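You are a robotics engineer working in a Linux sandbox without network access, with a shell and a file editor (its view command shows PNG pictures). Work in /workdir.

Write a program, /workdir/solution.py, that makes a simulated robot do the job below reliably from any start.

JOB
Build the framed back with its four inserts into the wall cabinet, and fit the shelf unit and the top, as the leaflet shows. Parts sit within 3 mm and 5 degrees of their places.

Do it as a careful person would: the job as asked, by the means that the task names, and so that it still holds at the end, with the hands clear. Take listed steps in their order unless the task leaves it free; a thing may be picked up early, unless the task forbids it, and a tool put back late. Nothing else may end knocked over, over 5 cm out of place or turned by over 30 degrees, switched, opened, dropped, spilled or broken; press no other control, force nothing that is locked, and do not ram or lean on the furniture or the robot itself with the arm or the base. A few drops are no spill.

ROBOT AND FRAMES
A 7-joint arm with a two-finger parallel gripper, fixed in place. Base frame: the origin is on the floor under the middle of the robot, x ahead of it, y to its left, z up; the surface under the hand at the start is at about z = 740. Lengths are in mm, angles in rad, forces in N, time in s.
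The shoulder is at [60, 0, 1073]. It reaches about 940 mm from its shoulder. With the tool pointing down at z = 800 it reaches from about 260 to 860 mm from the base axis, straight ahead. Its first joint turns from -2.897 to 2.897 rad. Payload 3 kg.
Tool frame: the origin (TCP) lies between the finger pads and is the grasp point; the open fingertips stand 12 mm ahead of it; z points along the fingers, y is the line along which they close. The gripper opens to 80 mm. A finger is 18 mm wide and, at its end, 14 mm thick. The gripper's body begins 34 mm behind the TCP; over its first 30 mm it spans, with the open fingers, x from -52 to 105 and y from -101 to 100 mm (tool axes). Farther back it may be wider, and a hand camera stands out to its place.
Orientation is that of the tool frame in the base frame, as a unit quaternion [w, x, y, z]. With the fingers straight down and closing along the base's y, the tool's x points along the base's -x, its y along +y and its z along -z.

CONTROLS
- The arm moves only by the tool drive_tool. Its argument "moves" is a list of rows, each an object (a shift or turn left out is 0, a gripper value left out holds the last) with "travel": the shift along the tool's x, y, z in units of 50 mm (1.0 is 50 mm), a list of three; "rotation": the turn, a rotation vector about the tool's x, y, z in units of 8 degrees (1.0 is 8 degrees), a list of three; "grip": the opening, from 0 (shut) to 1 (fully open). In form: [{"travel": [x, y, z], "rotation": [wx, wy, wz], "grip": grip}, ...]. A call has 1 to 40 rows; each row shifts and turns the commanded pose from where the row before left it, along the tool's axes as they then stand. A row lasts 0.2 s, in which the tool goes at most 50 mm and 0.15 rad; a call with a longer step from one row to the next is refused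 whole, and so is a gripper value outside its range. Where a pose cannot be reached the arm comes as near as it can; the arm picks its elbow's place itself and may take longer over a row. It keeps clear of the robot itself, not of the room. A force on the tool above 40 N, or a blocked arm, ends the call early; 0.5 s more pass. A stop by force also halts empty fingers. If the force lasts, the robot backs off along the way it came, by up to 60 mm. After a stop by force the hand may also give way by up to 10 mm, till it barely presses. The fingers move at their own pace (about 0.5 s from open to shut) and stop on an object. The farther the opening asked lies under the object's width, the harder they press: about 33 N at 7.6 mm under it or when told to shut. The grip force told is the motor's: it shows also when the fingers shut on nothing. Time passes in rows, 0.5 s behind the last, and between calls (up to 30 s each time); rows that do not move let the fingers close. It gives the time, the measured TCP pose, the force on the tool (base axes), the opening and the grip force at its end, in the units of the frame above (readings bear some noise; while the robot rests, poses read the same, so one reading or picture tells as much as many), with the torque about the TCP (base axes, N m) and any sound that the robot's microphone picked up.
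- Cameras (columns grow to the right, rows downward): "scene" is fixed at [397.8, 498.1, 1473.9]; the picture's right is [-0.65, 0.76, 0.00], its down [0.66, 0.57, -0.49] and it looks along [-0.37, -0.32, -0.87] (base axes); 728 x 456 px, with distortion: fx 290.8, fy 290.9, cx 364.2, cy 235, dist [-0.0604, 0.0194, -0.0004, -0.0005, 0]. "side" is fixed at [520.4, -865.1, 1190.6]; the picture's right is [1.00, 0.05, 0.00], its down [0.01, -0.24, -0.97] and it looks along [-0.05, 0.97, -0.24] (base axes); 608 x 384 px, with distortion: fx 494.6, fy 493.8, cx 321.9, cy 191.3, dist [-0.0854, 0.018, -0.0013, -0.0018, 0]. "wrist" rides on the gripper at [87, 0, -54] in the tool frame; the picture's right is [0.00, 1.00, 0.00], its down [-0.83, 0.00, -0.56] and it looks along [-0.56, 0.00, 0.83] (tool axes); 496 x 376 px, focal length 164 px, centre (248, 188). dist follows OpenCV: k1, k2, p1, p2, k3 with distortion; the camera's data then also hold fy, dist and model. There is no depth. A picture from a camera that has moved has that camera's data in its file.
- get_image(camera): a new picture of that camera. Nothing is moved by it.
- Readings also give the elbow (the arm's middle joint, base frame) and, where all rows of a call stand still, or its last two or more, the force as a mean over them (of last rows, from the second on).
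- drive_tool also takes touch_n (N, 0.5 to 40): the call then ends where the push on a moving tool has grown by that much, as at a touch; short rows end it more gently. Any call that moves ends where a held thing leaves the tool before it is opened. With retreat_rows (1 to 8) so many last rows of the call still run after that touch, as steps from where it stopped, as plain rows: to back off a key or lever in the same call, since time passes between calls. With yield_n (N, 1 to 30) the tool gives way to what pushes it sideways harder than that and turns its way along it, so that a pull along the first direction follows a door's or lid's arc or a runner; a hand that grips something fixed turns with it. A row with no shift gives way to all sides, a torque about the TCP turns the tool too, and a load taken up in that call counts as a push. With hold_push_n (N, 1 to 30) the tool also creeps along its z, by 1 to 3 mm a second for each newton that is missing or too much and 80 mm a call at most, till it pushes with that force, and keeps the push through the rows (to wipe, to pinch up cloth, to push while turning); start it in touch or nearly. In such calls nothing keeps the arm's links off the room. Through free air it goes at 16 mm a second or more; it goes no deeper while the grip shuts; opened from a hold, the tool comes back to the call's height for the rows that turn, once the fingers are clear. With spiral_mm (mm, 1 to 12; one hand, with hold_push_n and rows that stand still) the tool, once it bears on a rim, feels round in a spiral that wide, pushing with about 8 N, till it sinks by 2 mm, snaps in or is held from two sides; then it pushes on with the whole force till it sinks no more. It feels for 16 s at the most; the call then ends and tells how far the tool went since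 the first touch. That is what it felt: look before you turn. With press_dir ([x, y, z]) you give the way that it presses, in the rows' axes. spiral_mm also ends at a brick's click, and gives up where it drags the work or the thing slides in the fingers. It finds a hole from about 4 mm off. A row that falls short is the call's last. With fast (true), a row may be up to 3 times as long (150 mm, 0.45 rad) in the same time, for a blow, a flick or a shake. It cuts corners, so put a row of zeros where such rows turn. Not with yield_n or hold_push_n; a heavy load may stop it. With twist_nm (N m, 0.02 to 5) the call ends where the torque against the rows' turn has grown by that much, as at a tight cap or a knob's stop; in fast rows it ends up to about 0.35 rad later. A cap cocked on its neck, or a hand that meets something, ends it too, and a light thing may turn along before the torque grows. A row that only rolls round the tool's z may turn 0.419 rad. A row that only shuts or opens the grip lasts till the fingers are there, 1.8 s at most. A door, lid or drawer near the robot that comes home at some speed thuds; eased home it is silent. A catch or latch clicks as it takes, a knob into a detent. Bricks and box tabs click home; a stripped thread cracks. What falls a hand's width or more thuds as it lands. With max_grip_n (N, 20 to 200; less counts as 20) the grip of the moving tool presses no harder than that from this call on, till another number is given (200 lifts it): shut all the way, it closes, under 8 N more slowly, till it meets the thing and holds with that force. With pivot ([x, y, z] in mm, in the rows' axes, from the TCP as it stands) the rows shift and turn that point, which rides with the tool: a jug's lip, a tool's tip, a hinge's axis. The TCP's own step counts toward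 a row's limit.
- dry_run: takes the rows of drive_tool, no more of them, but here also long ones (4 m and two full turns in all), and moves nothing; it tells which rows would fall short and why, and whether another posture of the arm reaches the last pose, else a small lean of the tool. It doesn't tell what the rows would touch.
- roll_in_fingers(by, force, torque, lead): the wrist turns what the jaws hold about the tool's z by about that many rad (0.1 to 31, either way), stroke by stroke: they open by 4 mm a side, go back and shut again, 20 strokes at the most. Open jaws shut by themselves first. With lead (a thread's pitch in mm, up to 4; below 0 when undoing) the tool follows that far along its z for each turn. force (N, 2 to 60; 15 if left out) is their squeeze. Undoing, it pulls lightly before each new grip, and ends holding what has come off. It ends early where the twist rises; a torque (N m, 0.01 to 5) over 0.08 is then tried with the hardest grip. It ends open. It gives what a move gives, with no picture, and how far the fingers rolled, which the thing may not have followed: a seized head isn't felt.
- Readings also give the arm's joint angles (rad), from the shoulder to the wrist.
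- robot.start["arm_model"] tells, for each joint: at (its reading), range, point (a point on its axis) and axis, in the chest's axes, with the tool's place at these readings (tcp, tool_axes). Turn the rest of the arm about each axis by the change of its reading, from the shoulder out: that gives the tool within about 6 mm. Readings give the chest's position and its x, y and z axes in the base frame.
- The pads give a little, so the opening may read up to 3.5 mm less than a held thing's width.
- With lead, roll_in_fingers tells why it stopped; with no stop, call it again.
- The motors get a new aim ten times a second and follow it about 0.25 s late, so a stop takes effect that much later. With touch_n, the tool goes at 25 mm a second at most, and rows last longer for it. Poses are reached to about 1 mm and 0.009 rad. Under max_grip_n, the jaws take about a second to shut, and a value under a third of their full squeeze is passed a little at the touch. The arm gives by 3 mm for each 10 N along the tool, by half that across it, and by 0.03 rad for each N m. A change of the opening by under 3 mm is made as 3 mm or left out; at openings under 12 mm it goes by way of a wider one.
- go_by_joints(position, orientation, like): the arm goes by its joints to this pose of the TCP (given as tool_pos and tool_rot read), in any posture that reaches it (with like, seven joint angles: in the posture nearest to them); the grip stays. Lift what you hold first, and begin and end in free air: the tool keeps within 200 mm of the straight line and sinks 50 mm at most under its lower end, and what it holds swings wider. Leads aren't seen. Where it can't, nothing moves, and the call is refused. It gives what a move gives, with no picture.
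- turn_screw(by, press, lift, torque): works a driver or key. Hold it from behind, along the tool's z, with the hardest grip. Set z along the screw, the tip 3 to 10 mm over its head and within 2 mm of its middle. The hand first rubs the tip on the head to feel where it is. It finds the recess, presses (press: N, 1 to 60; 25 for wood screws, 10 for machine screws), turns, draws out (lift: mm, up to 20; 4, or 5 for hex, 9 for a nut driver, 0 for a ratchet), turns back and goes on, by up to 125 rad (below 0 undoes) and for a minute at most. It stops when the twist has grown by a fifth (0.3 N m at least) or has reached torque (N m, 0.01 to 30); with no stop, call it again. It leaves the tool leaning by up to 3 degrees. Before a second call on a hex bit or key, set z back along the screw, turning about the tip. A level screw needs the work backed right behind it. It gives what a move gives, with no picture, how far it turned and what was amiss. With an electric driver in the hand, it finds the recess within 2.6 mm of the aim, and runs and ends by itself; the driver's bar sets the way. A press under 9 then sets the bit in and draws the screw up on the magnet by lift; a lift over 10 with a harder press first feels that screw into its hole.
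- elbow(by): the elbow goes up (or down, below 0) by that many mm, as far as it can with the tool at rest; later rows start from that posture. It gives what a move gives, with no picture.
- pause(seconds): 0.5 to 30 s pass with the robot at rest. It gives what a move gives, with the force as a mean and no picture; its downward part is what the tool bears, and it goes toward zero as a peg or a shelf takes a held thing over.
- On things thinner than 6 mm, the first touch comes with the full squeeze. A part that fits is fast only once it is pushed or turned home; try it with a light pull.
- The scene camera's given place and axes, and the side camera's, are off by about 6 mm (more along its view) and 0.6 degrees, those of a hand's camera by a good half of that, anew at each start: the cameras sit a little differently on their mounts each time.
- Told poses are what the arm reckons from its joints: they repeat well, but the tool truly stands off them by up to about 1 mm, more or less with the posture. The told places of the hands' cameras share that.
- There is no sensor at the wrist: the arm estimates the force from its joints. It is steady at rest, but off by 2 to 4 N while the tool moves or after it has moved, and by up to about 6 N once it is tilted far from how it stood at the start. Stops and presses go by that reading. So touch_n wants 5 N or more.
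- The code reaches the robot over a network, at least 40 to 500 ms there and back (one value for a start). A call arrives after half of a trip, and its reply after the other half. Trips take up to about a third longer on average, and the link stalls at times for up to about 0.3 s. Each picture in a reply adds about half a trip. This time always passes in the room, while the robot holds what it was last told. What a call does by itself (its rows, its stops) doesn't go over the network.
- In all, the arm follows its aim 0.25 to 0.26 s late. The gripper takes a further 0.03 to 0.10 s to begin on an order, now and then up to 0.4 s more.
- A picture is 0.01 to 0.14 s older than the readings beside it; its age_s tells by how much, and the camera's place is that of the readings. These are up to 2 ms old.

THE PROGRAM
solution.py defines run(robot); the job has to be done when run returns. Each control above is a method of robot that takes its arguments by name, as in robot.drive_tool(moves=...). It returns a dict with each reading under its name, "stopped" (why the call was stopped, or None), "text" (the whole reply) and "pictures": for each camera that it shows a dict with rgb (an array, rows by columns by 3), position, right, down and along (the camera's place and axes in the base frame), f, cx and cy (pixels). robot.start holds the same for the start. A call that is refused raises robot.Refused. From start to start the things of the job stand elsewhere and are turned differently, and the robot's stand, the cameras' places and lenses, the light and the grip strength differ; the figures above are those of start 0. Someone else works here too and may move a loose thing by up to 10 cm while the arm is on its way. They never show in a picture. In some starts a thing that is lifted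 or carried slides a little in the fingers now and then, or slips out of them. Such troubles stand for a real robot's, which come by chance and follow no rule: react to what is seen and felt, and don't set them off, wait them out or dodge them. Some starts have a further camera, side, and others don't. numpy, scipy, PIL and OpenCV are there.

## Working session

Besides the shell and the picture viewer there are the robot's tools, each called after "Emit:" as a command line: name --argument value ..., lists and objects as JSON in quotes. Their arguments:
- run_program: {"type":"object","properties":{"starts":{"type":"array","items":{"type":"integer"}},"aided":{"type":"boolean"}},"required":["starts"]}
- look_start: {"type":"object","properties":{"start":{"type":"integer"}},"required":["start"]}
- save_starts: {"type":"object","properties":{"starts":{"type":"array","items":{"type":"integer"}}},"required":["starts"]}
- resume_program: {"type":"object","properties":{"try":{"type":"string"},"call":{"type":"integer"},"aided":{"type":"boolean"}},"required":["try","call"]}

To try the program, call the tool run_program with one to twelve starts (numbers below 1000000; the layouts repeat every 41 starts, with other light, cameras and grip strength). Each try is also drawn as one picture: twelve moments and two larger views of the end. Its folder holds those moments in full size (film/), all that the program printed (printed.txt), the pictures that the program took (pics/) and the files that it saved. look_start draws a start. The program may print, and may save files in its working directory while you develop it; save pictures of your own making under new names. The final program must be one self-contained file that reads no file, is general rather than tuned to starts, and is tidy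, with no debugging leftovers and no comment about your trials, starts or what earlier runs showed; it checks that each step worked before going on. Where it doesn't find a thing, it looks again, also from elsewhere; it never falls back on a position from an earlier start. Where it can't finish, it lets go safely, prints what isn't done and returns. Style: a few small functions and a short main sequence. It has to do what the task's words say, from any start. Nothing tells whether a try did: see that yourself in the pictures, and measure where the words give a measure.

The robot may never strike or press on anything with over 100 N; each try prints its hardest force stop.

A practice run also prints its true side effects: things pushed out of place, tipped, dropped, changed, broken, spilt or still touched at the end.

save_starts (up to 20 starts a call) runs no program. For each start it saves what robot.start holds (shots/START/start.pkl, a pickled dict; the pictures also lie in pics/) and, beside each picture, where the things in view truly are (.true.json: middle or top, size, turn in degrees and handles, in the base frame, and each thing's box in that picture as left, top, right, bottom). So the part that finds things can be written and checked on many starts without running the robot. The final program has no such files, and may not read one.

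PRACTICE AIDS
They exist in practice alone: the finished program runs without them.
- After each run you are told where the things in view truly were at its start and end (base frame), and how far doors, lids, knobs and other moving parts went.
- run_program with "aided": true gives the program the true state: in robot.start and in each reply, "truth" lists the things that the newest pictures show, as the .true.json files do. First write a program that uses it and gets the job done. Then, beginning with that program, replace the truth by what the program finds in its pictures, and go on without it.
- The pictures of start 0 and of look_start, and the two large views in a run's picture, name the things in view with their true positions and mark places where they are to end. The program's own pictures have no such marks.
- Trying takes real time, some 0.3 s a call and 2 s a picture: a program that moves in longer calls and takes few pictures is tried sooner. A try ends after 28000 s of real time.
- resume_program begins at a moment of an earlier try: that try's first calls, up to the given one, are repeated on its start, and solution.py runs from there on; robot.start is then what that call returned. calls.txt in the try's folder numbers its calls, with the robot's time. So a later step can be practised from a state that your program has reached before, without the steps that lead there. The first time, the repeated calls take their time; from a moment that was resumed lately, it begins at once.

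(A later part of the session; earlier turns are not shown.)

```bash
cd /workdir && cat src/a_geometry.py src/b_vision.py
```

```text
"""Assemble the wall cabinet: framed back with four inserts, shelf unit and top.

Every part is found and measured in the wrist camera's pictures by fitting the edges of a box model.
Lengths are in mm, angles in degrees (joints in rad).
"""
import collections
import contextlib
import functools
import itertools

import cv2
import numpy as np
from numpy.linalg import inv, norm
from scipy.optimize import least_squares
from scipy.spatial import cKDTree
from scipy.spatial.transform import Rotation

BENCH = 740.0


class Trouble(Exception):
    """A step did not work."""


class Unreachable(Trouble):
    """The robot refuses a posture."""


class Dropped(Trouble):
    """The load has left the fingers."""


# ---------------------------------------------------------------- geometry

def pose(x=0, y=0, z=0, rx=0, ry=0, rz=0):
    """Transform from a shift and a rotation vector."""
    T = np.eye(4)
    T[:3, :3] = cv2.Rodrigues(np.radians([float(rx), ry, rz]))[0]
    T[:3, 3] = x, y, z
    return T


def offset(A, B):
    """Shift and rotation vector that lead from A to B, in A's axes."""
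    T = inv(A) @ B
    return np.r_[T[:3, 3], Rotation.from_matrix(T[:3, :3]).as_rotvec(degrees=True)]


def raised(place, height):
    return pose(z=height) @ place


def apply(T, points):
    return np.asarray(points) @ T[:3, :3].T + T[:3, 3]


LIES = pose(), pose(rx=180), pose(ry=90), pose(ry=-90), pose(rx=90), pose(rx=-90)     # upright, overturned, on end, flat


def lie(place):
    """The number of the way to lie that a pose is nearest to; 0 is upright."""
    return int(np.argmax([turn[2, :3] @ place[2, :3] for turn in LIES]))


def resting(shape, turn):
    """The pose of a shape that is turned so and rests on the level z = 0, with its middle over the origin."""
    return pose(*-apply(turn, shape.middle)[:2], -apply(turn, shape.points)[:, 2].min()) @ turn


def distance(points, boxes):
    """Distance of each point from the nearest box, negative inside."""
    out = np.maximum(boxes[:, :, 0] - points[..., None, :], points[..., None, :] - boxes[:, :, 1])
    return (norm(np.maximum(out, 0), axis=-1) + np.minimum(out.max(-1), 0)).min(-1)


def carve(box, hole):
    """The boxes that remain of a box when a hole is cut out."""
    if (np.minimum(box[:, 1], hole[:, 1]) <= np.maximum(box[:, 0], hole[:, 0])).any():
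        return [box]
    pieces, rest = [], box.copy()
    for axis, end in itertools.product((2, 1, 0), (0, 1)):
        if rest[axis, 0] < hole[axis, end] < rest[axis, 1]:
            pieces.append(rest.copy())
            pieces[-1][axis, 1 - end] = rest[axis, end] = hole[axis, end]
    return pieces


class Shape:
    """Boxes (x0, x1, y0, y1, z0, z1) less holes, with sample points on the outer edges; round pins have none."""

    def __init__(self, add, cut=(), pins=(), step=2.0):
        self.hull = self.boxes = np.sort(np.reshape(add, (-1, 3, 2)).astype(float))
        for hole in np.sort(np.reshape(cut, (-1, 3, 2))):
            self.boxes = np.array([piece for box in self.boxes for piece in carve(box, hole)])
        self.low, self.high = self.hull[:, :, 0].min(0), self.hull[:, :, 1].max(0)
        self.middle, self.radius = (self.low + self.high) / 2, norm(self.high - self.low) / 2
        found = []
        for axis in range(3):
            ticks = [np.unique(self.boxes[:, k]) for k in range(3)]
            ticks[axis] = np.concatenate([np.linspace(a, b, 2 * int(np.ceil((b - a) / step)) + 1)[1::2]
                                          for a, b in zip(ticks[axis], ticks[axis][1:])])
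            order = np.roll(range(3), 2 - axis)
            lines = np.stack(np.meshgrid(*ticks, indexing="ij"), -1).transpose(*order, 3).reshape(-1, len(ticks[axis]), 3)
            quadrants = np.insert([[1, 1], [1, -1], [-1, 1], [-1, -1]], axis, 0, axis=1)
            for line in lines:
                solid = distance(line[:, None] + 0.01 * quadrants, self.boxes) < 0
                on = solid.sum(1) == 1
                found.append(np.c_[line, -(solid @ quadrants), [[axis, len(found)]] * len(line)][on])
        found = np.concatenate(found)
        self.points, self.outward = found[:, :3], found[:, 3:6]
        self.axis, self.edge = found[:, 6:].astype(int).T
        self.boxes = np.r_[self.boxes, np.sort(np.reshape(pins, (-1, 3, 2)))]


def mirrored(*boxes):
    return [b for x0, x1, *rest in boxes for b in ((x0, x1, *rest), (-x1, -x0, *rest))]


CARCASS = Shape([(-160, 160, -60, 60, 0, 14)] + mirrored((140, 154, -52.6, 54, 14, 205)),
                [(-146.6, 146.6, -52.6, -39.4, 7, 205), (-5.8, 5.8, -34.7, 47, 10, 14), (128.2, 140, -34.7, 47, 10, 14)],
                mirrored((144, 150, -21, -15, 205, 213), (144, 150, 29, 35, 205, 213)))
BOTTOM_RAIL = Shape([(-146, 146, -6, 6, 0, 30)], [(-140.6, 140.6, -2.6, 2.6, 24, 30), (-7.5, 7.5, -2.6, 2.6, 19, 24)])
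TOP_RAIL = Shape([(-146, 146, -6, 6, 0, 30)], [(-140.6, 140.6, -2.6, 2.6, 0, 6)])
MID_RAIL = Shape([(-117.5, 117.5, -6, 6, 0, 28), (-123.5, 123.5, -2, 2, 6, 22)],
                 [(-117.5, 117.5, -2.6, 2.6, 0, 6), (-117.5, 117.5, -2.6, 2.6, 22, 28), (-7.5, 7.5, -2.6, 2.6, 17, 22)])
STILE = Shape([(-14, 14, -6, 6, 11, 155), (-6, 8, -2, 2, 0, 166)], [(-14, -7, -2.6, 2.6, 11, 155)])
MUNTIN = Shape([(-13, 13, -6, 6, 11, 69), (-7, 7, -2, 2, 0, 80)], mirrored((7, 13, -2.6, 2.6, 11, 69)))
INSERT = Shape([(-57.5, 57.5, -2, 2, 0, 69)])
SHELF = Shape([(-72, -62, -40, 40, 0, 96), (62, 72, -40, 40, 0, 72), (-62, 62, -40, 40, 66, 72), (-62, 62, -40, 40, 33, 39)])
TOP = Shape([(-160, 160, -60, 60, 0, 12), (-110, 110, -52, -40, 12, 38)])
POST_RACK = Shape([(-22, 22, -97, 97, 0, 16)],
                  [(x - 7.6, x + 7.6, y - 2.6, y + 2.6, 5, 16) for x, y in ((0, -81), (0, -27), (-1, 27), (1, 81))])
INSERT_RACK = Shape([(-66.7, 66.7, -86.2, 86.2, 0, 15)], [(-58.1, 58.1, y - 2.6, y + 2.6, 3, 15) for y in (-75, -25, 25, 75)])
SCRAP = Shape([(-57.5, 57.5, -34.5, 34.5, 0, 4)])
LEAFLET = Shape([(-211, 211, 0, 3, 0, 300)], step=15)
# As seen from the post rack, which is screwed to the bench: the scrap tray with the chest of drawers, and the bench's top.
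FURNITURE = Shape([(720, 826, -88, 70, 0, 24), (-570, -88, -900, -194, 0, 144)], step=15)
BENCH_TOP = Shape([(-260, 820, -145, 540, -1, 0)], step=50)
NAMES = {CARCASS: "carcass", BOTTOM_RAIL: "bottom rail", TOP_RAIL: "top rail", MID_RAIL: "middle rail", STILE: "stile",
         MUNTIN: "muntin", INSERT: "insert", SHELF: "shelf unit", TOP: "top", POST_RACK: "post rack",
         INSERT_RACK: "insert rack", SCRAP: "split insert", LEAFLET: "leaflet", FURNITURE: "furniture"}
RAILS = BOTTOM_RAIL, MID_RAIL, TOP_RAIL
POSTS = STILE, MUNTIN
FLAT = *POSTS, INSERT
CHERRY = INSERT, SCRAP                                      # of red wood
SYMMETRIC = *RAILS, MUNTIN, INSERT, INSERT_RACK, SCRAP      # the same when turned round
REVERSIBLE = *FLAT, MID_RAIL                                # the same when overturned


@functools.cache
def fingers(opening):
    """The two fingers, in the tool frame."""
    return Shape([(-w, w, side * opening / 2, side * (opening / 2 + t), z0, z1) for side in (1, -1)
                  for w, t, z0, z1 in ((9, 15, -6, 12), (10.5, 21, -20, -6), (10.5, 27, -34, -20))], step=50)


@functools.cache
def hand(opening):
    """The fingers with the gripper's body and its camera."""
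    body = [(-22, 22, -102, 102, -50, -34), (-32, 32, -102, 102, -100, -50), (-53, -25, -25, 25, -98, -45),
            (70, 112, -16, 16, -82, -42), (30, 80, -6, 6, -105, -60)]
    return Shape([*fingers(opening).hull.reshape(-1, 6), *body], step=6)


class Thing:
    """A shape with a place in the room or, if it has a carrier (a rack, the carcass, the arm), on that."""

    def __init__(self, shape, place=None, carrier=None):
        self.shape, self.place, self.carrier = shape, place, carrier

    @property
    def pose(self):
        return self.carrier.pose @ self.place if self.carrier else self.place

    @pose.setter
    def pose(self, value):
        self.place = inv(self.carrier.pose) @ value if self.carrier else value

    @property
    def middle(self):
        return apply(self.pose, self.shape.middle)

    @property
    def name(self):
        return NAMES.get(self.shape)


def without(part, scene):
    return [thing for thing in scene if thing is not part]


def first(shape, scene):
    return next((thing for thing in scene if thing.shape is shape), None)


def riders(carrier, scene):
    return [thing for thing in scene if thing.carrier is carrier]


# ---------------------------------------------------------------- vision

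MOUNT = pose(86.6, 0, -54) @ pose(ry=-34.21) @ pose(rz=90)
FREE_ROWS = 298                     # the gripper's body hides the rows below
RESTING = (3, 3, 0.7, 0.15, 0.15, 1.5)      # how far off a guess may be, for a thing that stands on the bench
TUMBLED = (4, 4, 4, 6, 6, 3), (2, 2, 2, 3, 3, 1)      # and, in two rounds, for one that lies anyhow


class View:
    """A wrist picture, with the tool's pose and the camera's mount on it."""

    def __init__(self, picture, position, opening, mount):
        self.image = picture["rgb"].astype("f4")
        red, green = np.log(self.image[..., 0] + 25), np.log(self.image[..., 1] + 25)
        self.lightness, self.redness = (red + green) / 2, 2.5 * (red - green)
        self.f, self.centre = picture["f"], np.array([picture["cx"], picture["cy"]]) - 0.5
        axes = Rotation.from_matrix(np.transpose([picture[k] for k in ("right", "down", "along")])).as_matrix()
        self.tool = pose(*position)
        self.tool[:3, :3] = axes @ MOUNT[:3, :3].T
        self.mount = mount
        self.free = np.zeros(self.lightness.shape, bool)
        self.free[5:FREE_ROWS, 5:-5] = True
        self.free &= ~self.cover([Thing(fingers(round(opening)), self.tool)], 3)

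    def cover(self, things, margin=0):
        """The pixels in which the view shows any of some things, and those within a margin of them."""
        mask = np.zeros(self.lightness.shape, "u1")
        for thing in things:
            for box in thing.shape.hull:
                points = apply(inv(self.camera) @ thing.pose, list(itertools.product(*np.linspace(*box.T, 4).T)))
                if len(points := points[points[:, 2] > 10]):
                    cv2.fillConvexPoly(mask, cv2.convexHull(self.pixels(points).round().astype("i4")), 1)
        return cv2.dilate(mask, np.ones((2 * margin + 1,) * 2, "u1")) > 0

    @property
    def camera(self):
        return self.tool @ self.mount

    def pixels(self, points):
        return (self.centre + self.f * points[..., :2] / np.maximum(points[..., 2:], 1)).astype("f4")

    def frames(self, points):
        """Whether points, given in the camera's frame, fall within the picture and clear of the fingers."""
        u = self.pixels(points).clip(0, np.array(self.free.shape[::-1]) - 1).astype(int)
        return (points[..., 2] > 15) & self.free[u[..., 1], u[..., 0]]

    def brightness(self, grid, red=False):
        """Log brightness, or redness, at a grid of points, and a weight that tells how well each is seen."""
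        points = apply(inv(self.camera), grid)
        level = cv2.remap(self.redness if red else self.lightness, self.pixels(points), None, cv2.INTER_LINEAR)
        return level, self.frames(points) * 300 / (norm(points, axis=2) + 100)

    def unhidden(self, points, things):
        """Whether no thing stands between the camera and each point."""
        free = np.ones(len(points), bool)
        for thing in things:
            back = inv(thing.pose)
            eye = apply(back, self.camera[:3, 3])
            times = (thing.shape.boxes - eye[:, None]) / (apply(back, points[free]) - eye + 1e-9)[:, None, :, None]
            enter, leave = times.min(3).max(2), times.max(3).min(2)
            free[free] = ~((enter < leave) & (enter < 1) & (leave > 0)).any(1)
        return free


class Edges:
    """The samples of a thing's edges that a view shows, and how they move in it as the thing moves in a frame."""

    def __init__(self, view, thing, scene, frame):
        shape, to_camera = thing.shape, inv(view.camera) @ thing.pose
        points = apply(to_camera, shape.points)
        stride = 1 + int(np.median(norm(points, axis=1)) / 170)
        i = np.flatnonzero(view.frames(points))[::stride]
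        screens = [thing] + without(thing, scene)
        i = i[view.unhidden(apply(thing.pose, shape.points[i] + 0.03 * shape.outward[i]), screens)]
        self.view, self.edge, self.pixels, points = view, shape.edge[i], view.pixels(points[i]), points[i]
        along = view.pixels(points + to_camera[:3, :3].T[shape.axis[i]]) - self.pixels
        length = norm(along, axis=1) + 1e-9
        self.normal = along[:, ::-1] * (1, -1) / length[:, None]
        self.worth = np.minimum(length * stride / 1.5, 1)
        a, b = cKDTree(self.pixels).query_pairs(3, output_type="ndarray").T
        crowded = abs(((self.pixels[a] - self.pixels[b]) * self.normal[a]).sum(1)) > 0.25
        self.worth[np.r_[a[crowded], b[crowded]]] *= 0.15
        depth, to_frame = points[:, 2:], inv(frame) @ view.camera
        slope = view.f / depth * np.c_[self.normal, -(self.normal * points[:, :2] / depth).sum(1)]
        outward = shape.outward[i] @ thing.pose[:3, :3].T
        self.darker = np.sign((slope @ view.camera[:2, :3].T * outward[:, :2]).sum(1)) * (abs(outward[:, 2]) > 0.5)
        slope = slope @ to_frame[:3, :3].T
        self.jacobian = np.c_[slope, np.radians(np.cross(apply(to_frame, points), slope))]

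    def steps(self, reach):
        """Size and contrast of the picture's steps along each normal, every half pixel up to reach + 0.5.

        A level face is brighter than what lies beside it, so a step the other way counts for less.
        """
        across, profile = np.arange(-reach - 1, reach + 1.1, 0.5)[:, None] * self.normal[:, None], 0
        for side in (-1.2, 0, 1.2):
            at = ((self.pixels + side * self.normal[:, ::-1] * (1, -1))[:, None] + across).astype("f4")
            profile = profile + cv2.remap(self.view.image, at[..., 0], at[..., 1], cv2.INTER_CUBIC) / 3
        change = profile[:, 2:] - profile[:, :-2]
        size = norm(change, axis=2)
        wrong_way = change.sum(2) * self.darker[:, None] > 0
        return size, size / (norm(profile[:, 1:-1], axis=2) + 50) * np.where(wrong_way, 0.35, 1)

    def errors(self, tolerance=0.4, reach=2):
        """How far along each normal the nearest clear step lies, its weight, and how far it confirms the sample."""
        size, contrast = self.steps(reach)
        at = np.arange(-reach, reach + 0.1, 0.5)
        contrast = contrast[:, 1:-1] * (size[:, 1:-1] >= size[:, :-2]) * (size[:, 1:-1] > size[:, 2:])
        row, k = np.arange(len(size)), (contrast * np.exp(-2 * (at / reach) ** 2)).argmax(1)
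        before, peak, after = size[row, k], size[row, k + 1], size[row, k + 2]
        error = at[k] + (0.25 * (before - after) / np.minimum(before - 2 * peak + after, -1e-6)).clip(-0.5, 0.5)
        distinct = (contrast[row, k] / 0.08 - 0.25).clip(0, 1)
        variance = 0.25 ** 2 + 0.1 ** 2 * np.bincount(self.edge, self.worth * distinct)[self.edge]
        weight = self.worth * distinct ** 2 / variance / (1 + (error / tolerance) ** 2) ** 2
        return error, weight, self.worth * distinct / (1 + (error / 0.7) ** 4)


def in_sight(thing, view, scene):
    """Whether a view should show a good part of a thing's edges."""
    return Edges(view, thing, scene, np.eye(4)).worth.sum() > 60


def vote(sets, sigma):
    """The shift, of about sigma at most, that lays the most edge samples on steps in the pictures."""
    jacobian, worth = np.concatenate([e.jacobian for e in sets]), np.concatenate([e.worth for e in sets])
    reach = int(min(24, 2.5 * norm(jacobian * sigma, axis=1).max())) + 1
    table = np.concatenate([e.steps(reach)[1] for e in sets])
    table = worth[:, None] * table / (table + 0.15)
    table[:, (0, -1)] = 0
    rows, dice = np.arange(len(table))[::1 + len(table) // 500], np.random.default_rng(0)
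    best = np.zeros((1, 6))
    for spread, count in ((1, 3000), (0.3, 30), (0.1, 30), (0.04, 20)):
        tries = np.r_[best, np.repeat(best, count, 0) + spread * dice.normal(size=(len(best) * count, 6))]
        cells = (2 * (tries * sigma) @ jacobian[rows].T + 2 * reach + 1.5).astype(int).clip(0, table.shape[1] - 1)
        merit = table[rows, cells].sum(1) * (1 - 0.004 * np.square(tries).sum(1))
        best = tries[np.argsort(-merit)[:30]]
    return best[0] * sigma


def fit(thing, views, scene, sigma=RESTING, frame=None, carried=()):
    """Move a thing's model onto its edges in the views; sigma tells how far off it may be along the frame's axes.

    The edges of things that it carries may help. Returns the share of the visible edges that the pictures confirm.
    """
    start, shift, score, prior = thing.pose, np.zeros(6), 0, np.diag(1 / np.square(sigma))
    frame = pose(*thing.middle) if frame is None else frame
    for turn in range(5):
        sets = [e for view in views for t in (thing, *carried) if len((e := Edges(view, t, scene, frame)).edge)]
        if not sets:
            return 0
        if turn == 0:
            shift = vote(sets, np.array(sigma))
        else:
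            jacobian = np.concatenate([e.jacobian for e in sets])
            error, weight, confirmed = np.hstack([e.errors(1.6 / turn) for e in sets])
            shift += np.linalg.solve(prior + jacobian.T * weight @ jacobian, jacobian.T @ (weight * error) - prior @ shift)
            score = confirmed.sum() / (3 + sum(e.worth.sum() for e in sets))
        thing.pose = frame @ pose(*shift) @ inv(frame) @ start
    return score


def slipped(load, views, scene, slide, pivot):
    """Place in the hand of a flat part that may have slid down or pivoted, by at most so much.

    It is seen edge-on, so only its cross edges tell; the upper ones decide, as no background can mimic them.
    """
    shape, view, pads = load.shape, views[-1], pose(*inv(load.place)[:3, 3])
    i = (shape.axis == 1) & (abs(shape.points[:, 1]) < 5.2) & (shape.points[:, 0] * load.place[0, 0] > -20)
    i[i] = view.unhidden(apply(load.pose, shape.points[i] + 0.03 * shape.outward[i]), [load])
    slips = np.array(list(itertools.product(np.arange(-slide, 0.8, 0.25), np.arange(-pivot, pivot + 0.1, 0.2))))
    places = load.place @ pads @ np.array([pose(z=z, ry=turn) for z, turn in slips]) @ inv(pads)
    points = shape.points[i] @ places[:, :3, :3].transpose(0, 2, 1) + places[:, None, :3, 3]
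    u, evidence = view.pixels(apply(inv(view.mount), points)), 1
    for image in (cv2.blur(np.log(v.image + 20), (3, 1)) for v in views):
        fine = cv2.filter2D(image, -1, np.array([-1, -1, -1, 5, 6, 0, -6, -5, 1, 1, 1])[:, None] / 12)
        step = norm(cv2.remap(fine, u, None, cv2.INTER_CUBIC), axis=2)
        evidence = np.minimum(evidence, step / (step + 0.15))
    clear = view.unhidden(apply(view.tool, points).reshape(-1, 3) - (0, 0, 4), scene).reshape(points.shape[:2])
    evidence = np.where(clear & (u[..., 1] < FREE_ROWS + 8), evidence, 0.25)
    upper = shape.points[i, 2] > shape.middle[2]
    top, bottom = evidence[:, upper].mean(1), evidence[:, ~upper].mean(1)
    merit = top + bottom / 2 - abs(slips) @ (0.003, 0.008)
    best, still = merit.argmax(), (abs(slips) <= (0.5, 0.3)).all(1)
    gain = top[best] - top[still].max()
    print("   slip", slips[best], "%.2f %.2f %+.2f" % (top[best], bottom[best], gain))
    return places[best] if gain > 0.12 else load.place


def brightness_slopes(views, corner, size, cell, height, red):
    """Which way it grows brighter on a level plane: as the views agree, and by the darkest that any of them shows."""
    def slope(level, scale):
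        level = cv2.GaussianBlur(level, (0, 0), 0.7)
        both = np.array([cv2.Sobel(level, -1, 1, 0), cv2.Sobel(level, -1, 0, 1)])
        return both / (norm(both, axis=0) + scale)

    x, y = np.meshgrid(np.arange(size) * cell, np.arange(size) * cell)
    grid = np.dstack([x + corner[0], y + corner[1], np.full(x.shape, height)])
    total, count, darkest = 0, 0.3, np.float32(6)
    for view in views:
        level, weight = view.brightness(grid, red)
        total, count = total + weight * slope(level, 0.3), count + weight
        darkest = np.where(weight > 0, np.minimum(darkest, level), darkest)
    return (total / count + slope(darkest, 1) * (count > 0.9)) / 2


def outline(shape, rest):
    """Points on the rims of the faces that look up as the shape lies, and their directions into these faces."""
    faces = shape.outward[:, :, None] * rest[:3, :3].T
    upper = faces[np.arange(len(faces)), faces[:, :, 2].argmax(1)]
    sideways = faces.sum(1) - upper
    beside = shape.points + 0.1 * sideways @ rest[:3, :3]
    above = shape.points[:, None] + np.outer(np.arange(2, 80, 4), rest[2, :3])
    keep = np.flatnonzero((upper[:, 2] > 0.4) & (distance(beside, shape.hull) > 0.05)
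                          & (distance(above, shape.hull).min(1) > 0))
    edges = [keep[shape.edge[keep] == edge] for edge in np.unique(shape.edge[keep])]
    keep = np.concatenate([e[np.linspace(0, len(e) - 1, int(1.5 * len(e) ** 0.5) + 1).astype(int)] for e in edges])
    return apply(rest, shape.points[keep]), -sideways[keep, :2] / norm(sideways[keep, :2], axis=1, keepdims=True)


def candidates(shape, rest, views, centre, radius):
    """Likely poses of a shape that lies as in rest, but shifted and turned: where its outline fits the views."""
    rest = pose(*-apply(rest, shape.middle)[:2]) @ rest
    points, inward = outline(shape, rest)
    cell = 5.0 if shape.radius > 220 else 3.0
    margin, size = int(shape.radius / cell) + 2, int(2 * radius / cell) + 1
    corner = np.asarray(centre[:2]) - radius
    heights, level = np.unique(2 * (points[:, 2] / 2).round(), return_inverse=True)
    slopes = [brightness_slopes(views, corner - margin * cell, size + 2 * margin, cell, h, shape in CHERRY) for h in heights]
    best, best_yaw = np.zeros((2, size, size), "i2")
    for yaw in range(0, 360, 2):
        turn = pose(rz=yaw)[:2, :2].T
        spots = (points[:, :2] @ turn / cell).round().astype(int) + margin
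        maps, total = {}, np.zeros_like(best)
        for (x, y), k, way in zip(spots, level, inward @ turn):
            key = (k, *way.round(2))
            if key not in maps:
                maps[key] = (100 * np.tensordot(way, slopes[k], 1)).astype("i2")
            total += maps[key][y:y + size, x:x + size]
        best_yaw[total > best] = yaw
        best = np.maximum(best, total)
    for _ in range(7):
        _, peak, _, (x, y) = cv2.minMaxLoc(best)
        place = pose(*corner + cell * np.array([x, y]), rz=best_yaw[y, x])
        footprint = cv2.convexHull(((apply(place, points)[:, :2] - corner) / cell).round().astype("i4"))
        cv2.polylines(cv2.fillConvexPoly(best, footprint, 0), [footprint], True, 0, 3)
        yield peak / 100 / len(points), place @ rest


def traces(view, shape, scene):
    """For each pixel: 1 where it has a shape's colour and no known thing explains that, -1 where it lacks the colour."""
    bench = cv2.erode(view.cover([Thing(BENCH_TOP, first(FURNITURE, scene).pose)]).astype("u1"), np.ones((7, 7))) > 0
    level, middle, spread = (view.redness, 0.58, 0.12) if shape in CHERRY else (view.redness + view.lightness, 0.5, 0.25)
    colour = ((level - np.median(level[bench & view.free & ~view.cover(scene, 3)]) - middle) / spread).clip(-1, 1)
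    alike = [thing for thing in scene if shape not in CHERRY or thing.shape in (*CHERRY, FURNITURE, LEAFLET)]
    weight = np.where(colour > 0, bench & ~view.cover(alike, 2), np.where(view.cover(scene), 0.3, 1))
    return (colour * weight * view.free).astype("f4")


class Silhouettes:
    """How well the silhouette of a shape covers its traces in some views, whichever way it lies."""

    def __init__(self, shape, views, scene):
        self.shape, self.dice = shape, np.random.default_rng(0)
        self.tables = [(view, traces(view, shape, scene)) for view in views]
        points = self.dice.uniform(shape.low - 0.5, shape.high + 0.5, (40000, 3))
        points = points[abs(distance(points, shape.hull)) < 0.5][:300]
        self.normals = 100 * (distance(points[:, None] + 0.01 * np.eye(3), shape.hull) - distance(points, shape.hull)[:, None])
        self.points = points - shape.middle

    def overlap(self, middles, turns):
        """The traces that the shape covers in each of many poses, and the whole area that it covers."""
        covered = area = 0
        for view, table in self.tables:
            at, axes = apply(inv(view.camera), middles), view.camera[:3, :3].T @ turns
            facing = (-(at / norm(at, axis=1, keepdims=True))[:, None] @ axes)[:, 0] @ self.normals.T
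            pixels = view.pixels(self.points @ axes.transpose(0, 2, 1) + at[:, None])
            covered += (cv2.remap(table, pixels, None, cv2.INTER_LINEAR) * facing.clip(0)).sum(1)
            area += facing.clip(0).sum(1)
        return covered, area

    def likeness(self, place):
        return 0.3 + 0.4 * np.divide(*self.overlap(apply(place, [self.shape.middle]), place[None, :3, :3]))[0]

    def search(self, centre, radius):
        """The poses near a point that cover the most, found by climbing from many random ones."""
        middles = self.dice.uniform((-radius, -radius, 0), (radius, radius, 90), (200, 300, 3)) + (*centre[:2], BENCH)
        hits = sum(cv2.remap(table, view.pixels(apply(inv(view.camera), middles)), None, 0) for view, table in self.tables)
        middles = middles.reshape(-1, 3)[np.argsort(-hits.ravel())[:2000], None]
        turns = Rotation.random(2000, self.dice).as_matrix()[:, None]
        arms = np.sqrt(np.square(self.points).sum(1).mean() - np.square(self.points).mean(0))
        for count, step in zip(np.geomspace(200, 10, 24).astype(int), np.geomspace(9, 0.7, 24)):
            middles[..., 2] = np.maximum(middles[..., 2], BENCH - (turns[:, :, 2] @ self.points.T).min(2))
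            merit = self.overlap(middles.reshape(-1, 3), turns.reshape(-1, 3, 3))[0].reshape(len(middles), -1)
            chains = np.argsort(-merit.max(1))[:count]
            middles, turns = middles[chains, merit[chains].argmax(1), None], turns[chains, merit[chains].argmax(1), None]
            moves = step * self.dice.normal(size=(count, 14, 6)) * self.dice.uniform(size=(count, 14, 1)) * (np.arange(14) > 0)[:, None]
            middles = middles + moves[..., :3]
            turns = turns @ Rotation.from_rotvec(moves[..., 3:].reshape(-1, 3) / arms).as_matrix().reshape(count, 14, 3, 3)
        return [pose(*middle, *Rotation.from_matrix(turn).as_rotvec(degrees=True)) @ pose(*-self.shape.middle)
                for middle, turn in zip(middles[:, 0], turns[:, 0])]
```

```bash
cd /workdir && cat src/c_arm.py src/d_survey.py
```

```text
# ---------------------------------------------------------------- arm

DOWN = pose(ry=180)                 # fingers down, camera looking along +x
SHOULDER = np.array([60.0, 0.0, 1073.0])
LINKS = [pose(rx=twist) @ pose(x=a, z=d) for a, d, twist in
         ((0, 0, 0), (0, 0, -90), (0, 316, 90), (82.5, 0, 90), (-82.5, 384, -90), (0, 0, 90), (88, 0, 90))]
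FLANGE = pose(z=207, rz=135)
JOINT_SIGN = np.array([1, 1, 1, -1, 1, -1, 1])
JOINT_ZERO = np.array([0, 0, 0, 0, 0, np.pi, np.pi / 4])
JOINT_LOW = np.array([-2.85, -1.71, -2.85, 0.6, -2.85, -0.56, -3.63])
JOINT_HIGH = np.array([2.78, 1.71, 2.85, 3.02, 2.85, 3.11, 2.06])
ARM_BALLS = {3: [(0, 0, 0, 75), (-82, 95, 0, 62)],
             4: [(0, 0, -260, 62), (0, 0, -220, 62), (0, 50, -180, 52), (0, 75, -140, 42), (0, 85, -100, 42),
                 (0, 85, -55, 45), (0, 70, 0, 62), (0, 0, 0, 55)],
             5: [(45, 0, 0, 55), (88, 35, 0, 48), (88, -15, 0, 48)],
             6: [(0, 0, 70, 46), (0, 0, 95, 46), (35, 35, 82, 35), (52, 52, 85, 28)]}


def link_poses(joints):
    """The frames of the seven links and, last, of the tool."""
    frames, T = [], pose(*SHOULDER)
    for link, angle in zip(LINKS, joints * JOINT_SIGN + JOINT_ZERO):
        c, s = np.cos(angle), np.sin(angle)
        T = T @ link @ np.array([[c, -s, 0, 0], [s, c, 0, 0], [0, 0, 1, 0], [0, 0, 0, 1]])
        frames.append(T)
    return np.array(frames + [T @ FLANGE])


def solve(tool, joints):
    """The joint angles nearest to the given ones that put the tool there, or None; the elbow must not go far back."""
    for _ in range(25):
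        frames = link_poses(joints)
        at = frames[-1]
        error = np.r_[(tool - at)[:3, 3] / 300, cv2.Rodrigues(tool[:3, :3] @ at[:3, :3].T)[0].ravel()]
        if abs(error).max() < 2e-4:
            return joints if frames[3, 0, 3] > -45 else None
        axes = frames[:7, :3, 2] * JOINT_SIGN[:, None]
        J = np.c_[np.cross(axes, at[:3, 3] - frames[:7, :3, 3]) / 300, axes].T
        step = J.T @ np.linalg.solve(J @ J.T + 1e-4 * np.eye(6), error)
        joints = np.clip(joints + step * min(1, 0.5 / abs(step).max()), JOINT_LOW, JOINT_HIGH)
    return None


def bearing(point):
    return np.degrees(np.arctan2(point[1] - SHOULDER[1], point[0] - SHOULDER[0]))


def postures(tool, swivels=(0, 0.6, -0.6, 1.2, -1.2)):
    """Joint angles for a tool pose: with the elbow up, then with it more and more to the side."""
    wrist = apply(tool, (0, 0, -207))
    span, shoulder = norm(wrist - SHOULDER), apply(inv(tool), SHOULDER)
    for swivel in swivels if np.hypot(shoulder[2] + 207, norm(shoulder[:2]) - 88) < 717 else ():
        lean = (span - 480) / 350
        seed = np.array([np.radians(bearing(wrist)) - swivel * (0.8 - 0.4 * lean), lean + 0.2 * abs(swivel), swivel,
                         2.4 - 1.4 * lean, 0, 1, 0])
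        seed[6] = (np.radians(offset(link_poses(seed)[-1], tool)[5]) + 3.93) % (2 * np.pi) - 3.93
        joints = solve(tool, np.clip(seed, JOINT_LOW, JOINT_HIGH))
        if joints is not None:
            yield joints


def between(start, end, step, turn):
    """Poses along the straight way from start to end, at most step and turn apart."""
    way = offset(start, end)
    count = int(max(norm(way[:3]) / step, norm(way[3:]) / turn)) + 1
    return [start @ pose(*way * k / count) for k in range(1, count + 1)]


def gap(a, b, limit=40):
    """Distance between two things, as far as it is under the limit."""
    least = limit
    for one, other in ((a, b), (b, a)):
        points = apply(inv(other.pose) @ one.pose, one.shape.points)
        near = ((points > other.shape.low - least) & (points < other.shape.high + least)).all(1)
        least = distance(points[near], other.shape.boxes).min(initial=least)
    return least


def hand_room(tool, opening, scene, load=None):
    """How near the hand and its load come to the bench or a thing."""
    moving = [Thing(hand(round(opening)), tool)] + ([Thing(load.shape, tool @ load.place)] if load else [])
    least = min(40, *(apply(m.pose, m.shape.points)[:, 2].min() - BENCH for m in moving))
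    for mover, thing in itertools.product(moving, scene):
        if least > -5 and norm(mover.middle - thing.middle) < mover.shape.radius + thing.shape.radius + least:
            least = gap(mover, thing, least)
    return least


def arm_room(joints, scene):
    """How near the arm's links come to the bench or a thing."""
    frames = link_poses(joints)
    centres = np.concatenate([apply(frames[k], np.array(balls)[:, :3]) for k, balls in ARM_BALLS.items()])
    radii = np.concatenate(list(ARM_BALLS.values()))[:, 3]
    distances = [centres[:, 2] - BENCH] + [distance(apply(inv(t.pose), centres), t.shape.hull) for t in scene]
    return (distances - radii).min()


class Arm:
    """The robot's controls in terms of poses: pose is where the tool is, aim where it was told to be."""

    def __init__(self, robot):
        self.robot, self.mount, self.lag = robot, MOUNT.copy(), np.zeros(3)
        self.load = self.home = None
        self.read(robot.start)
        self.aim = self.pose

    def read(self, reply):
        self.joints, self.opening = np.array(reply["joint angles"]), reply["gripper_width"]
        self.pose = pose(*reply["tool_pos"])
        self.pose[:3, :3] = Rotation.from_quat(reply["tool_rot"], scalar_first=True).as_matrix()
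        if self.load and self.opening < 1.5:
            self.aim = self.pose
            raise Dropped(f"the {self.load.name} slipped out of the fingers")
        return reply["stopped"]

    def look(self):
        self.read(self.robot.pause(seconds=0.5))
        picture = self.robot.get_image(camera="wrist")["pictures"]["wrist"]
        view = View(picture, self.pose[:3, 3], self.opening, self.mount)
        self.pose = view.tool
        return view

    def grip(self, opening):
        self.read(self.robot.drive_tool(moves=[{"grip": opening / 80}]))

    def slide(self, *targets, step=40, **options):
        """Go straight from target to target; returns why the arm stopped early, if it did."""
        way = [self.aim]
        for target in targets:
            way += between(way[-1], target, step, min(6, 2 * step))
        rows = [{"travel": list(d[:3] / 50), "rotation": list(d[3:] / 8)} for d in map(offset, way, way[1:])]
        for k in range(0, len(rows), 40):
            if stopped := self.read(self.robot.drive_tool(moves=rows[k:k + 40], **options)):
                self.aim, self.lag = self.pose, np.zeros(3)
                return stopped
        self.aim = way[-1]
        return None

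    def swing(self, joints):
        """Go to a posture by the joints, in shorter swings if the robot refuses a long one."""
        tool = link_poses(joints)[-1]
        turn = Rotation.from_matrix(tool[:3, :3]).as_quat(scalar_first=True)
        try:
            stopped = self.read(self.robot.go_by_joints(position=list(tool[:3, 3]), orientation=list(turn), like=list(joints)))
        except self.robot.Refused as refusal:
            if abs(joints - self.joints).max() < 0.8:
                raise Unreachable(f"the arm cannot go there: {refusal}") from None
            self.swing((self.joints + joints) / 2)
            return self.swing(joints)
        self.aim = self.pose if stopped else tool
        if stopped:
            raise Trouble(f"the arm was stopped: {stopped}")


# ---------------------------------------------------------------- survey

def viewpoint(azimuth, radius, height, heading=0, pitch=0, roll=0):
    """Tool pose in polar coordinates about the shoulder; with heading 0 the camera looks outward."""
    return (pose(*SHOULDER[:2], BENCH + height, rz=np.clip(azimuth, -95, 95)) @ pose(x=radius, rz=heading)
            @ pose(ry=pitch) @ pose(rx=roll) @ DOWN)


def look_from(arm, tools):
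    views = []
    for tool in tools:
        for joints in itertools.islice(postures(tool), 1):
            with contextlib.suppress(Unreachable):
                arm.swing(joints)
                views.append(arm.look())
    return views


def calibrate(arm, carcass, views):
    """Find how the camera sits on the hand, such that all views agree on where the carcass stands."""
    for sigma in ((5, 5, 4, 0.4, 0.4, 0.6), (1.5, 1.5, 1.5, 0.2, 0.2, 0.2), (0.5, 0.5, 0.5, 0.1, 0.1, 0.1)):
        seen = []
        for view in views:
            twin = Thing(CARCASS, carcass.pose)
            if fit(twin, [view], [], sigma) > 0.45:
                edges = Edges(view, twin, [], twin.pose)
                seen.append((view.tool, inv(view.camera) @ twin.pose, edges.jacobian, *edges.errors()[:2]))
        if len(seen) < 4:
            raise Trouble("the carcass is not seen well enough")

        def disagreement(x):
            mount, place = MOUNT @ pose(*x[:6]), carcass.pose @ pose(*x[6:])
            misses = [np.sqrt(weight) * (jacobian @ offset(tool @ mount @ relative, place) - error)
                      for tool, relative, jacobian, error, weight in seen]
            return np.r_[*misses, x[:6] / (4, 4, 4, 0.4, 0.4, 0.4), (place[2, 3] - BENCH) / 2]

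        x = least_squares(disagreement, np.zeros(12), loss="soft_l1", f_scale=0.4).x
        arm.mount[:], carcass.pose = MOUNT @ pose(*x[:6]), carcass.pose @ pose(*x[6:])


def grooves_agree(thing, views, scene):
    """Whether the narrow faces of a rail or stile are darker along their middles just where its model has grooves."""
    shape, total = thing.shape, 0
    length, across = (2, 0) if shape is STILE else (0, 2)
    for rim, inward in ((shape.low, 1), (shape.high, -1)):
        grid = np.zeros((3, 41, 3)) + shape.middle
        grid[..., length] += np.linspace(-0.7, 0.7, 41) * (shape.high - shape.middle)[length]
        grid[..., 1], grid[..., across] = [[-4.3], [0], [4.3]], rim[across] - 0.05 * inward
        sign = 1 if distance(grid[1, 20], shape.boxes) > 1 else -1
        grid = apply(thing.pose, grid)
        for view in views:
            level, weight = view.brightness(grid)
            weight = weight.min(0) * view.unhidden(grid[0], [thing] + scene) * view.unhidden(grid[2], [thing] + scene)
            total += sign * weight ** 4 @ (level[0] / 2 + level[2] / 2 - level[1] - 0.045)
    return total > 0


def whole(insert, views, scene):
    """Whether a view shows the middle of an insert's face, and no dark line runs along it."""
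    x, z = np.meshgrid(np.linspace(-25, 25, 11), np.linspace(19, 50, 32))
    grid, depths = apply(insert.pose, np.dstack([x, 0 * x, z])), [(0, 1)]
    for view in views:
        level, weight = view.brightness(grid)
        if view.unhidden(grid.reshape(-1, 3) + (0, 0, 5), scene).all():
            depths.append((weight.min(), np.median(np.median(level, 0) - level.min(0))))
    print("    crack", np.round(max(depths), 2))
    return max(depths)[1] < 0.15


def apart(thing, scene, slack):
    """Whether a thing keeps out of the bench and all other things, but for some slack."""
    return apply(thing.pose, thing.shape.points)[:, 2].min() > BENCH - 2 * slack and all(
        gap(thing, other, 0) > -slack and distance(apply(inv(other.pose), thing.middle), other.shape.hull) > -2.5
        and norm(thing.middle - other.middle) > 15 for other in scene)


def twins(shape, place):
    """The poses in which a shape has nearly the same outline as in this one."""
    middle = pose(*shape.middle)
    if shape in (BOTTOM_RAIL, TOP_RAIL) and lie(place):
        return place, place @ middle @ pose(rx=180) @ inv(middle)
    return (place, place @ middle @ pose(rz=180) @ inv(middle))[:1 if shape in (*SYMMETRIC, LEAFLET) else 2]


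def locate(thing, guesses, views, scene, least=0.8):
    """Add a thing to the scene at the best of some guesses, each a likeness and a pose; returns whether any is good."""
    others, best = without(thing, scene), (least, None)
    for likeness, guess in sorted(guesses, key=lambda guess: -guess[0]):
        for twin in (Thing(thing.shape, place) for place in twins(thing.shape, guess)):
            if likeness + 0.9 > best[0] and apart(twin, others, 8):
                score = [fit(twin, views, others, sigma) for sigma in ((RESTING,) if guess[2, 2] > 0.9999 else TUMBLED)][-1]
                merit = likeness + score * apart(twin, others, 3.5)
                if (thing.shape in (*RAILS, STILE) and not grooves_agree(twin, views, others)
                        or thing.shape is INSERT and lie(guess) and not whole(twin, views, others)):
                    merit -= 0.5
                print("   ", thing.name, lie(guess), round(likeness, 2), round(merit, 2), twin.middle.round(), twin.pose[2, :3])
                best = max(best, (merit, twin.pose), key=lambda b: b[0])
    if best[1] is not None:
        thing.place, thing.carrier = best[1], None
        scene[:] = scene if thing in scene else scene + [thing]
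    return best[1] is not None


def filled(rack, contents):
    """A rack with its contents, as one shape."""
    return Shape([*rack.hull, *(apply(place, box.T).T.round(2) for shape, place in contents for box in shape.hull)])


CONTENTS = {POST_RACK: [(MUNTIN, pose(0, -81, 5)), (MUNTIN, pose(0, -27, 5)),
                        (STILE, pose(0, 27, 5, rz=180)), (STILE, pose(0, 81, 5))],
            INSERT_RACK: [(INSERT, pose(0, y, 3)) for y in (-75, -25, 25, 75)]}


def find_things(views, scene):
    """Add the things that the views show and the scene lacks; returns the names of needed ones that are still missing."""
    centre = apply(pose(*scene[0].middle, rz=bearing(scene[0].middle)), (150, 0, 0))
    missing = []
    for shape in (LEAFLET, TOP, SHELF, INSERT_RACK, POST_RACK, *RAILS, SCRAP):
        if first(shape, scene):
            continue
        contents = CONTENTS.get(shape, ())
        thing = Thing(filled(shape, contents) if contents else shape)
        rest = pose(z=BENCH + 3, rx=-30) if shape is LEAFLET else pose(z=BENCH)
        if locate(thing, candidates(thing.shape, rest, views, centre, 560), views, scene, 1.1 if shape is SCRAP else 0.8):
            thing.shape = shape
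            scene += [Thing(part, place, thing) for part, place in contents]
        elif shape is not SCRAP:
            missing.append(NAMES[shape])
    return missing


def find_carcass(arm, scene):
    """Find the carcass and calibrate the camera on it; returns the views taken."""
    azimuth, carcass, views = bearing(arm.pose[:3, 3]), Thing(CARCASS), []
    arm.slide(raised(arm.aim, max(0, BENCH + 390 - arm.pose[2, 3])))
    for turns in ((-36, 0, 36), (-70, -18, 18, 70)):
        views += look_from(arm, [viewpoint(azimuth + a, 420, 390, -a / 2) for a in turns])
        if locate(carcass, candidates(CARCASS, pose(z=BENCH), views, viewpoint(azimuth, 480, 0)[:2, 3], 550), views, scene):
            break
    else:
        raise Trouble("the carcass is not found")
    azimuth, radius = bearing(carcass.middle), norm((carcass.middle - SHOULDER)[:2])
    views += look_from(arm, [viewpoint(azimuth, radius, 320, heading) for heading in (-90, 0, 90, 180)])
    views += look_from(arm, [viewpoint(azimuth + a, min(radius + 200, 640), 400, 180, 20, 0.7 * a) for a in (22, -22)])
    calibrate(arm, carcass, views)
    return views


def survey(arm, scene):
    """Fill the scene with all things on the bench; the carcass leads the list."""
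    views = find_carcass(arm, scene)
    for turns in ((), (-30, 30), (15, -15)):
        azimuths = bearing(scene[0].middle) + np.array(turns)
        views += look_from(arm, [viewpoint(a, 600, 390, heading) for a in azimuths for heading in (-80, 0, 80)])
        missing = find_things(views, scene)
        if not missing:
            scene.append(Thing(FURNITURE, first(POST_RACK, scene).pose))
            return
    raise Trouble("not found: " + ", ".join(missing))
```

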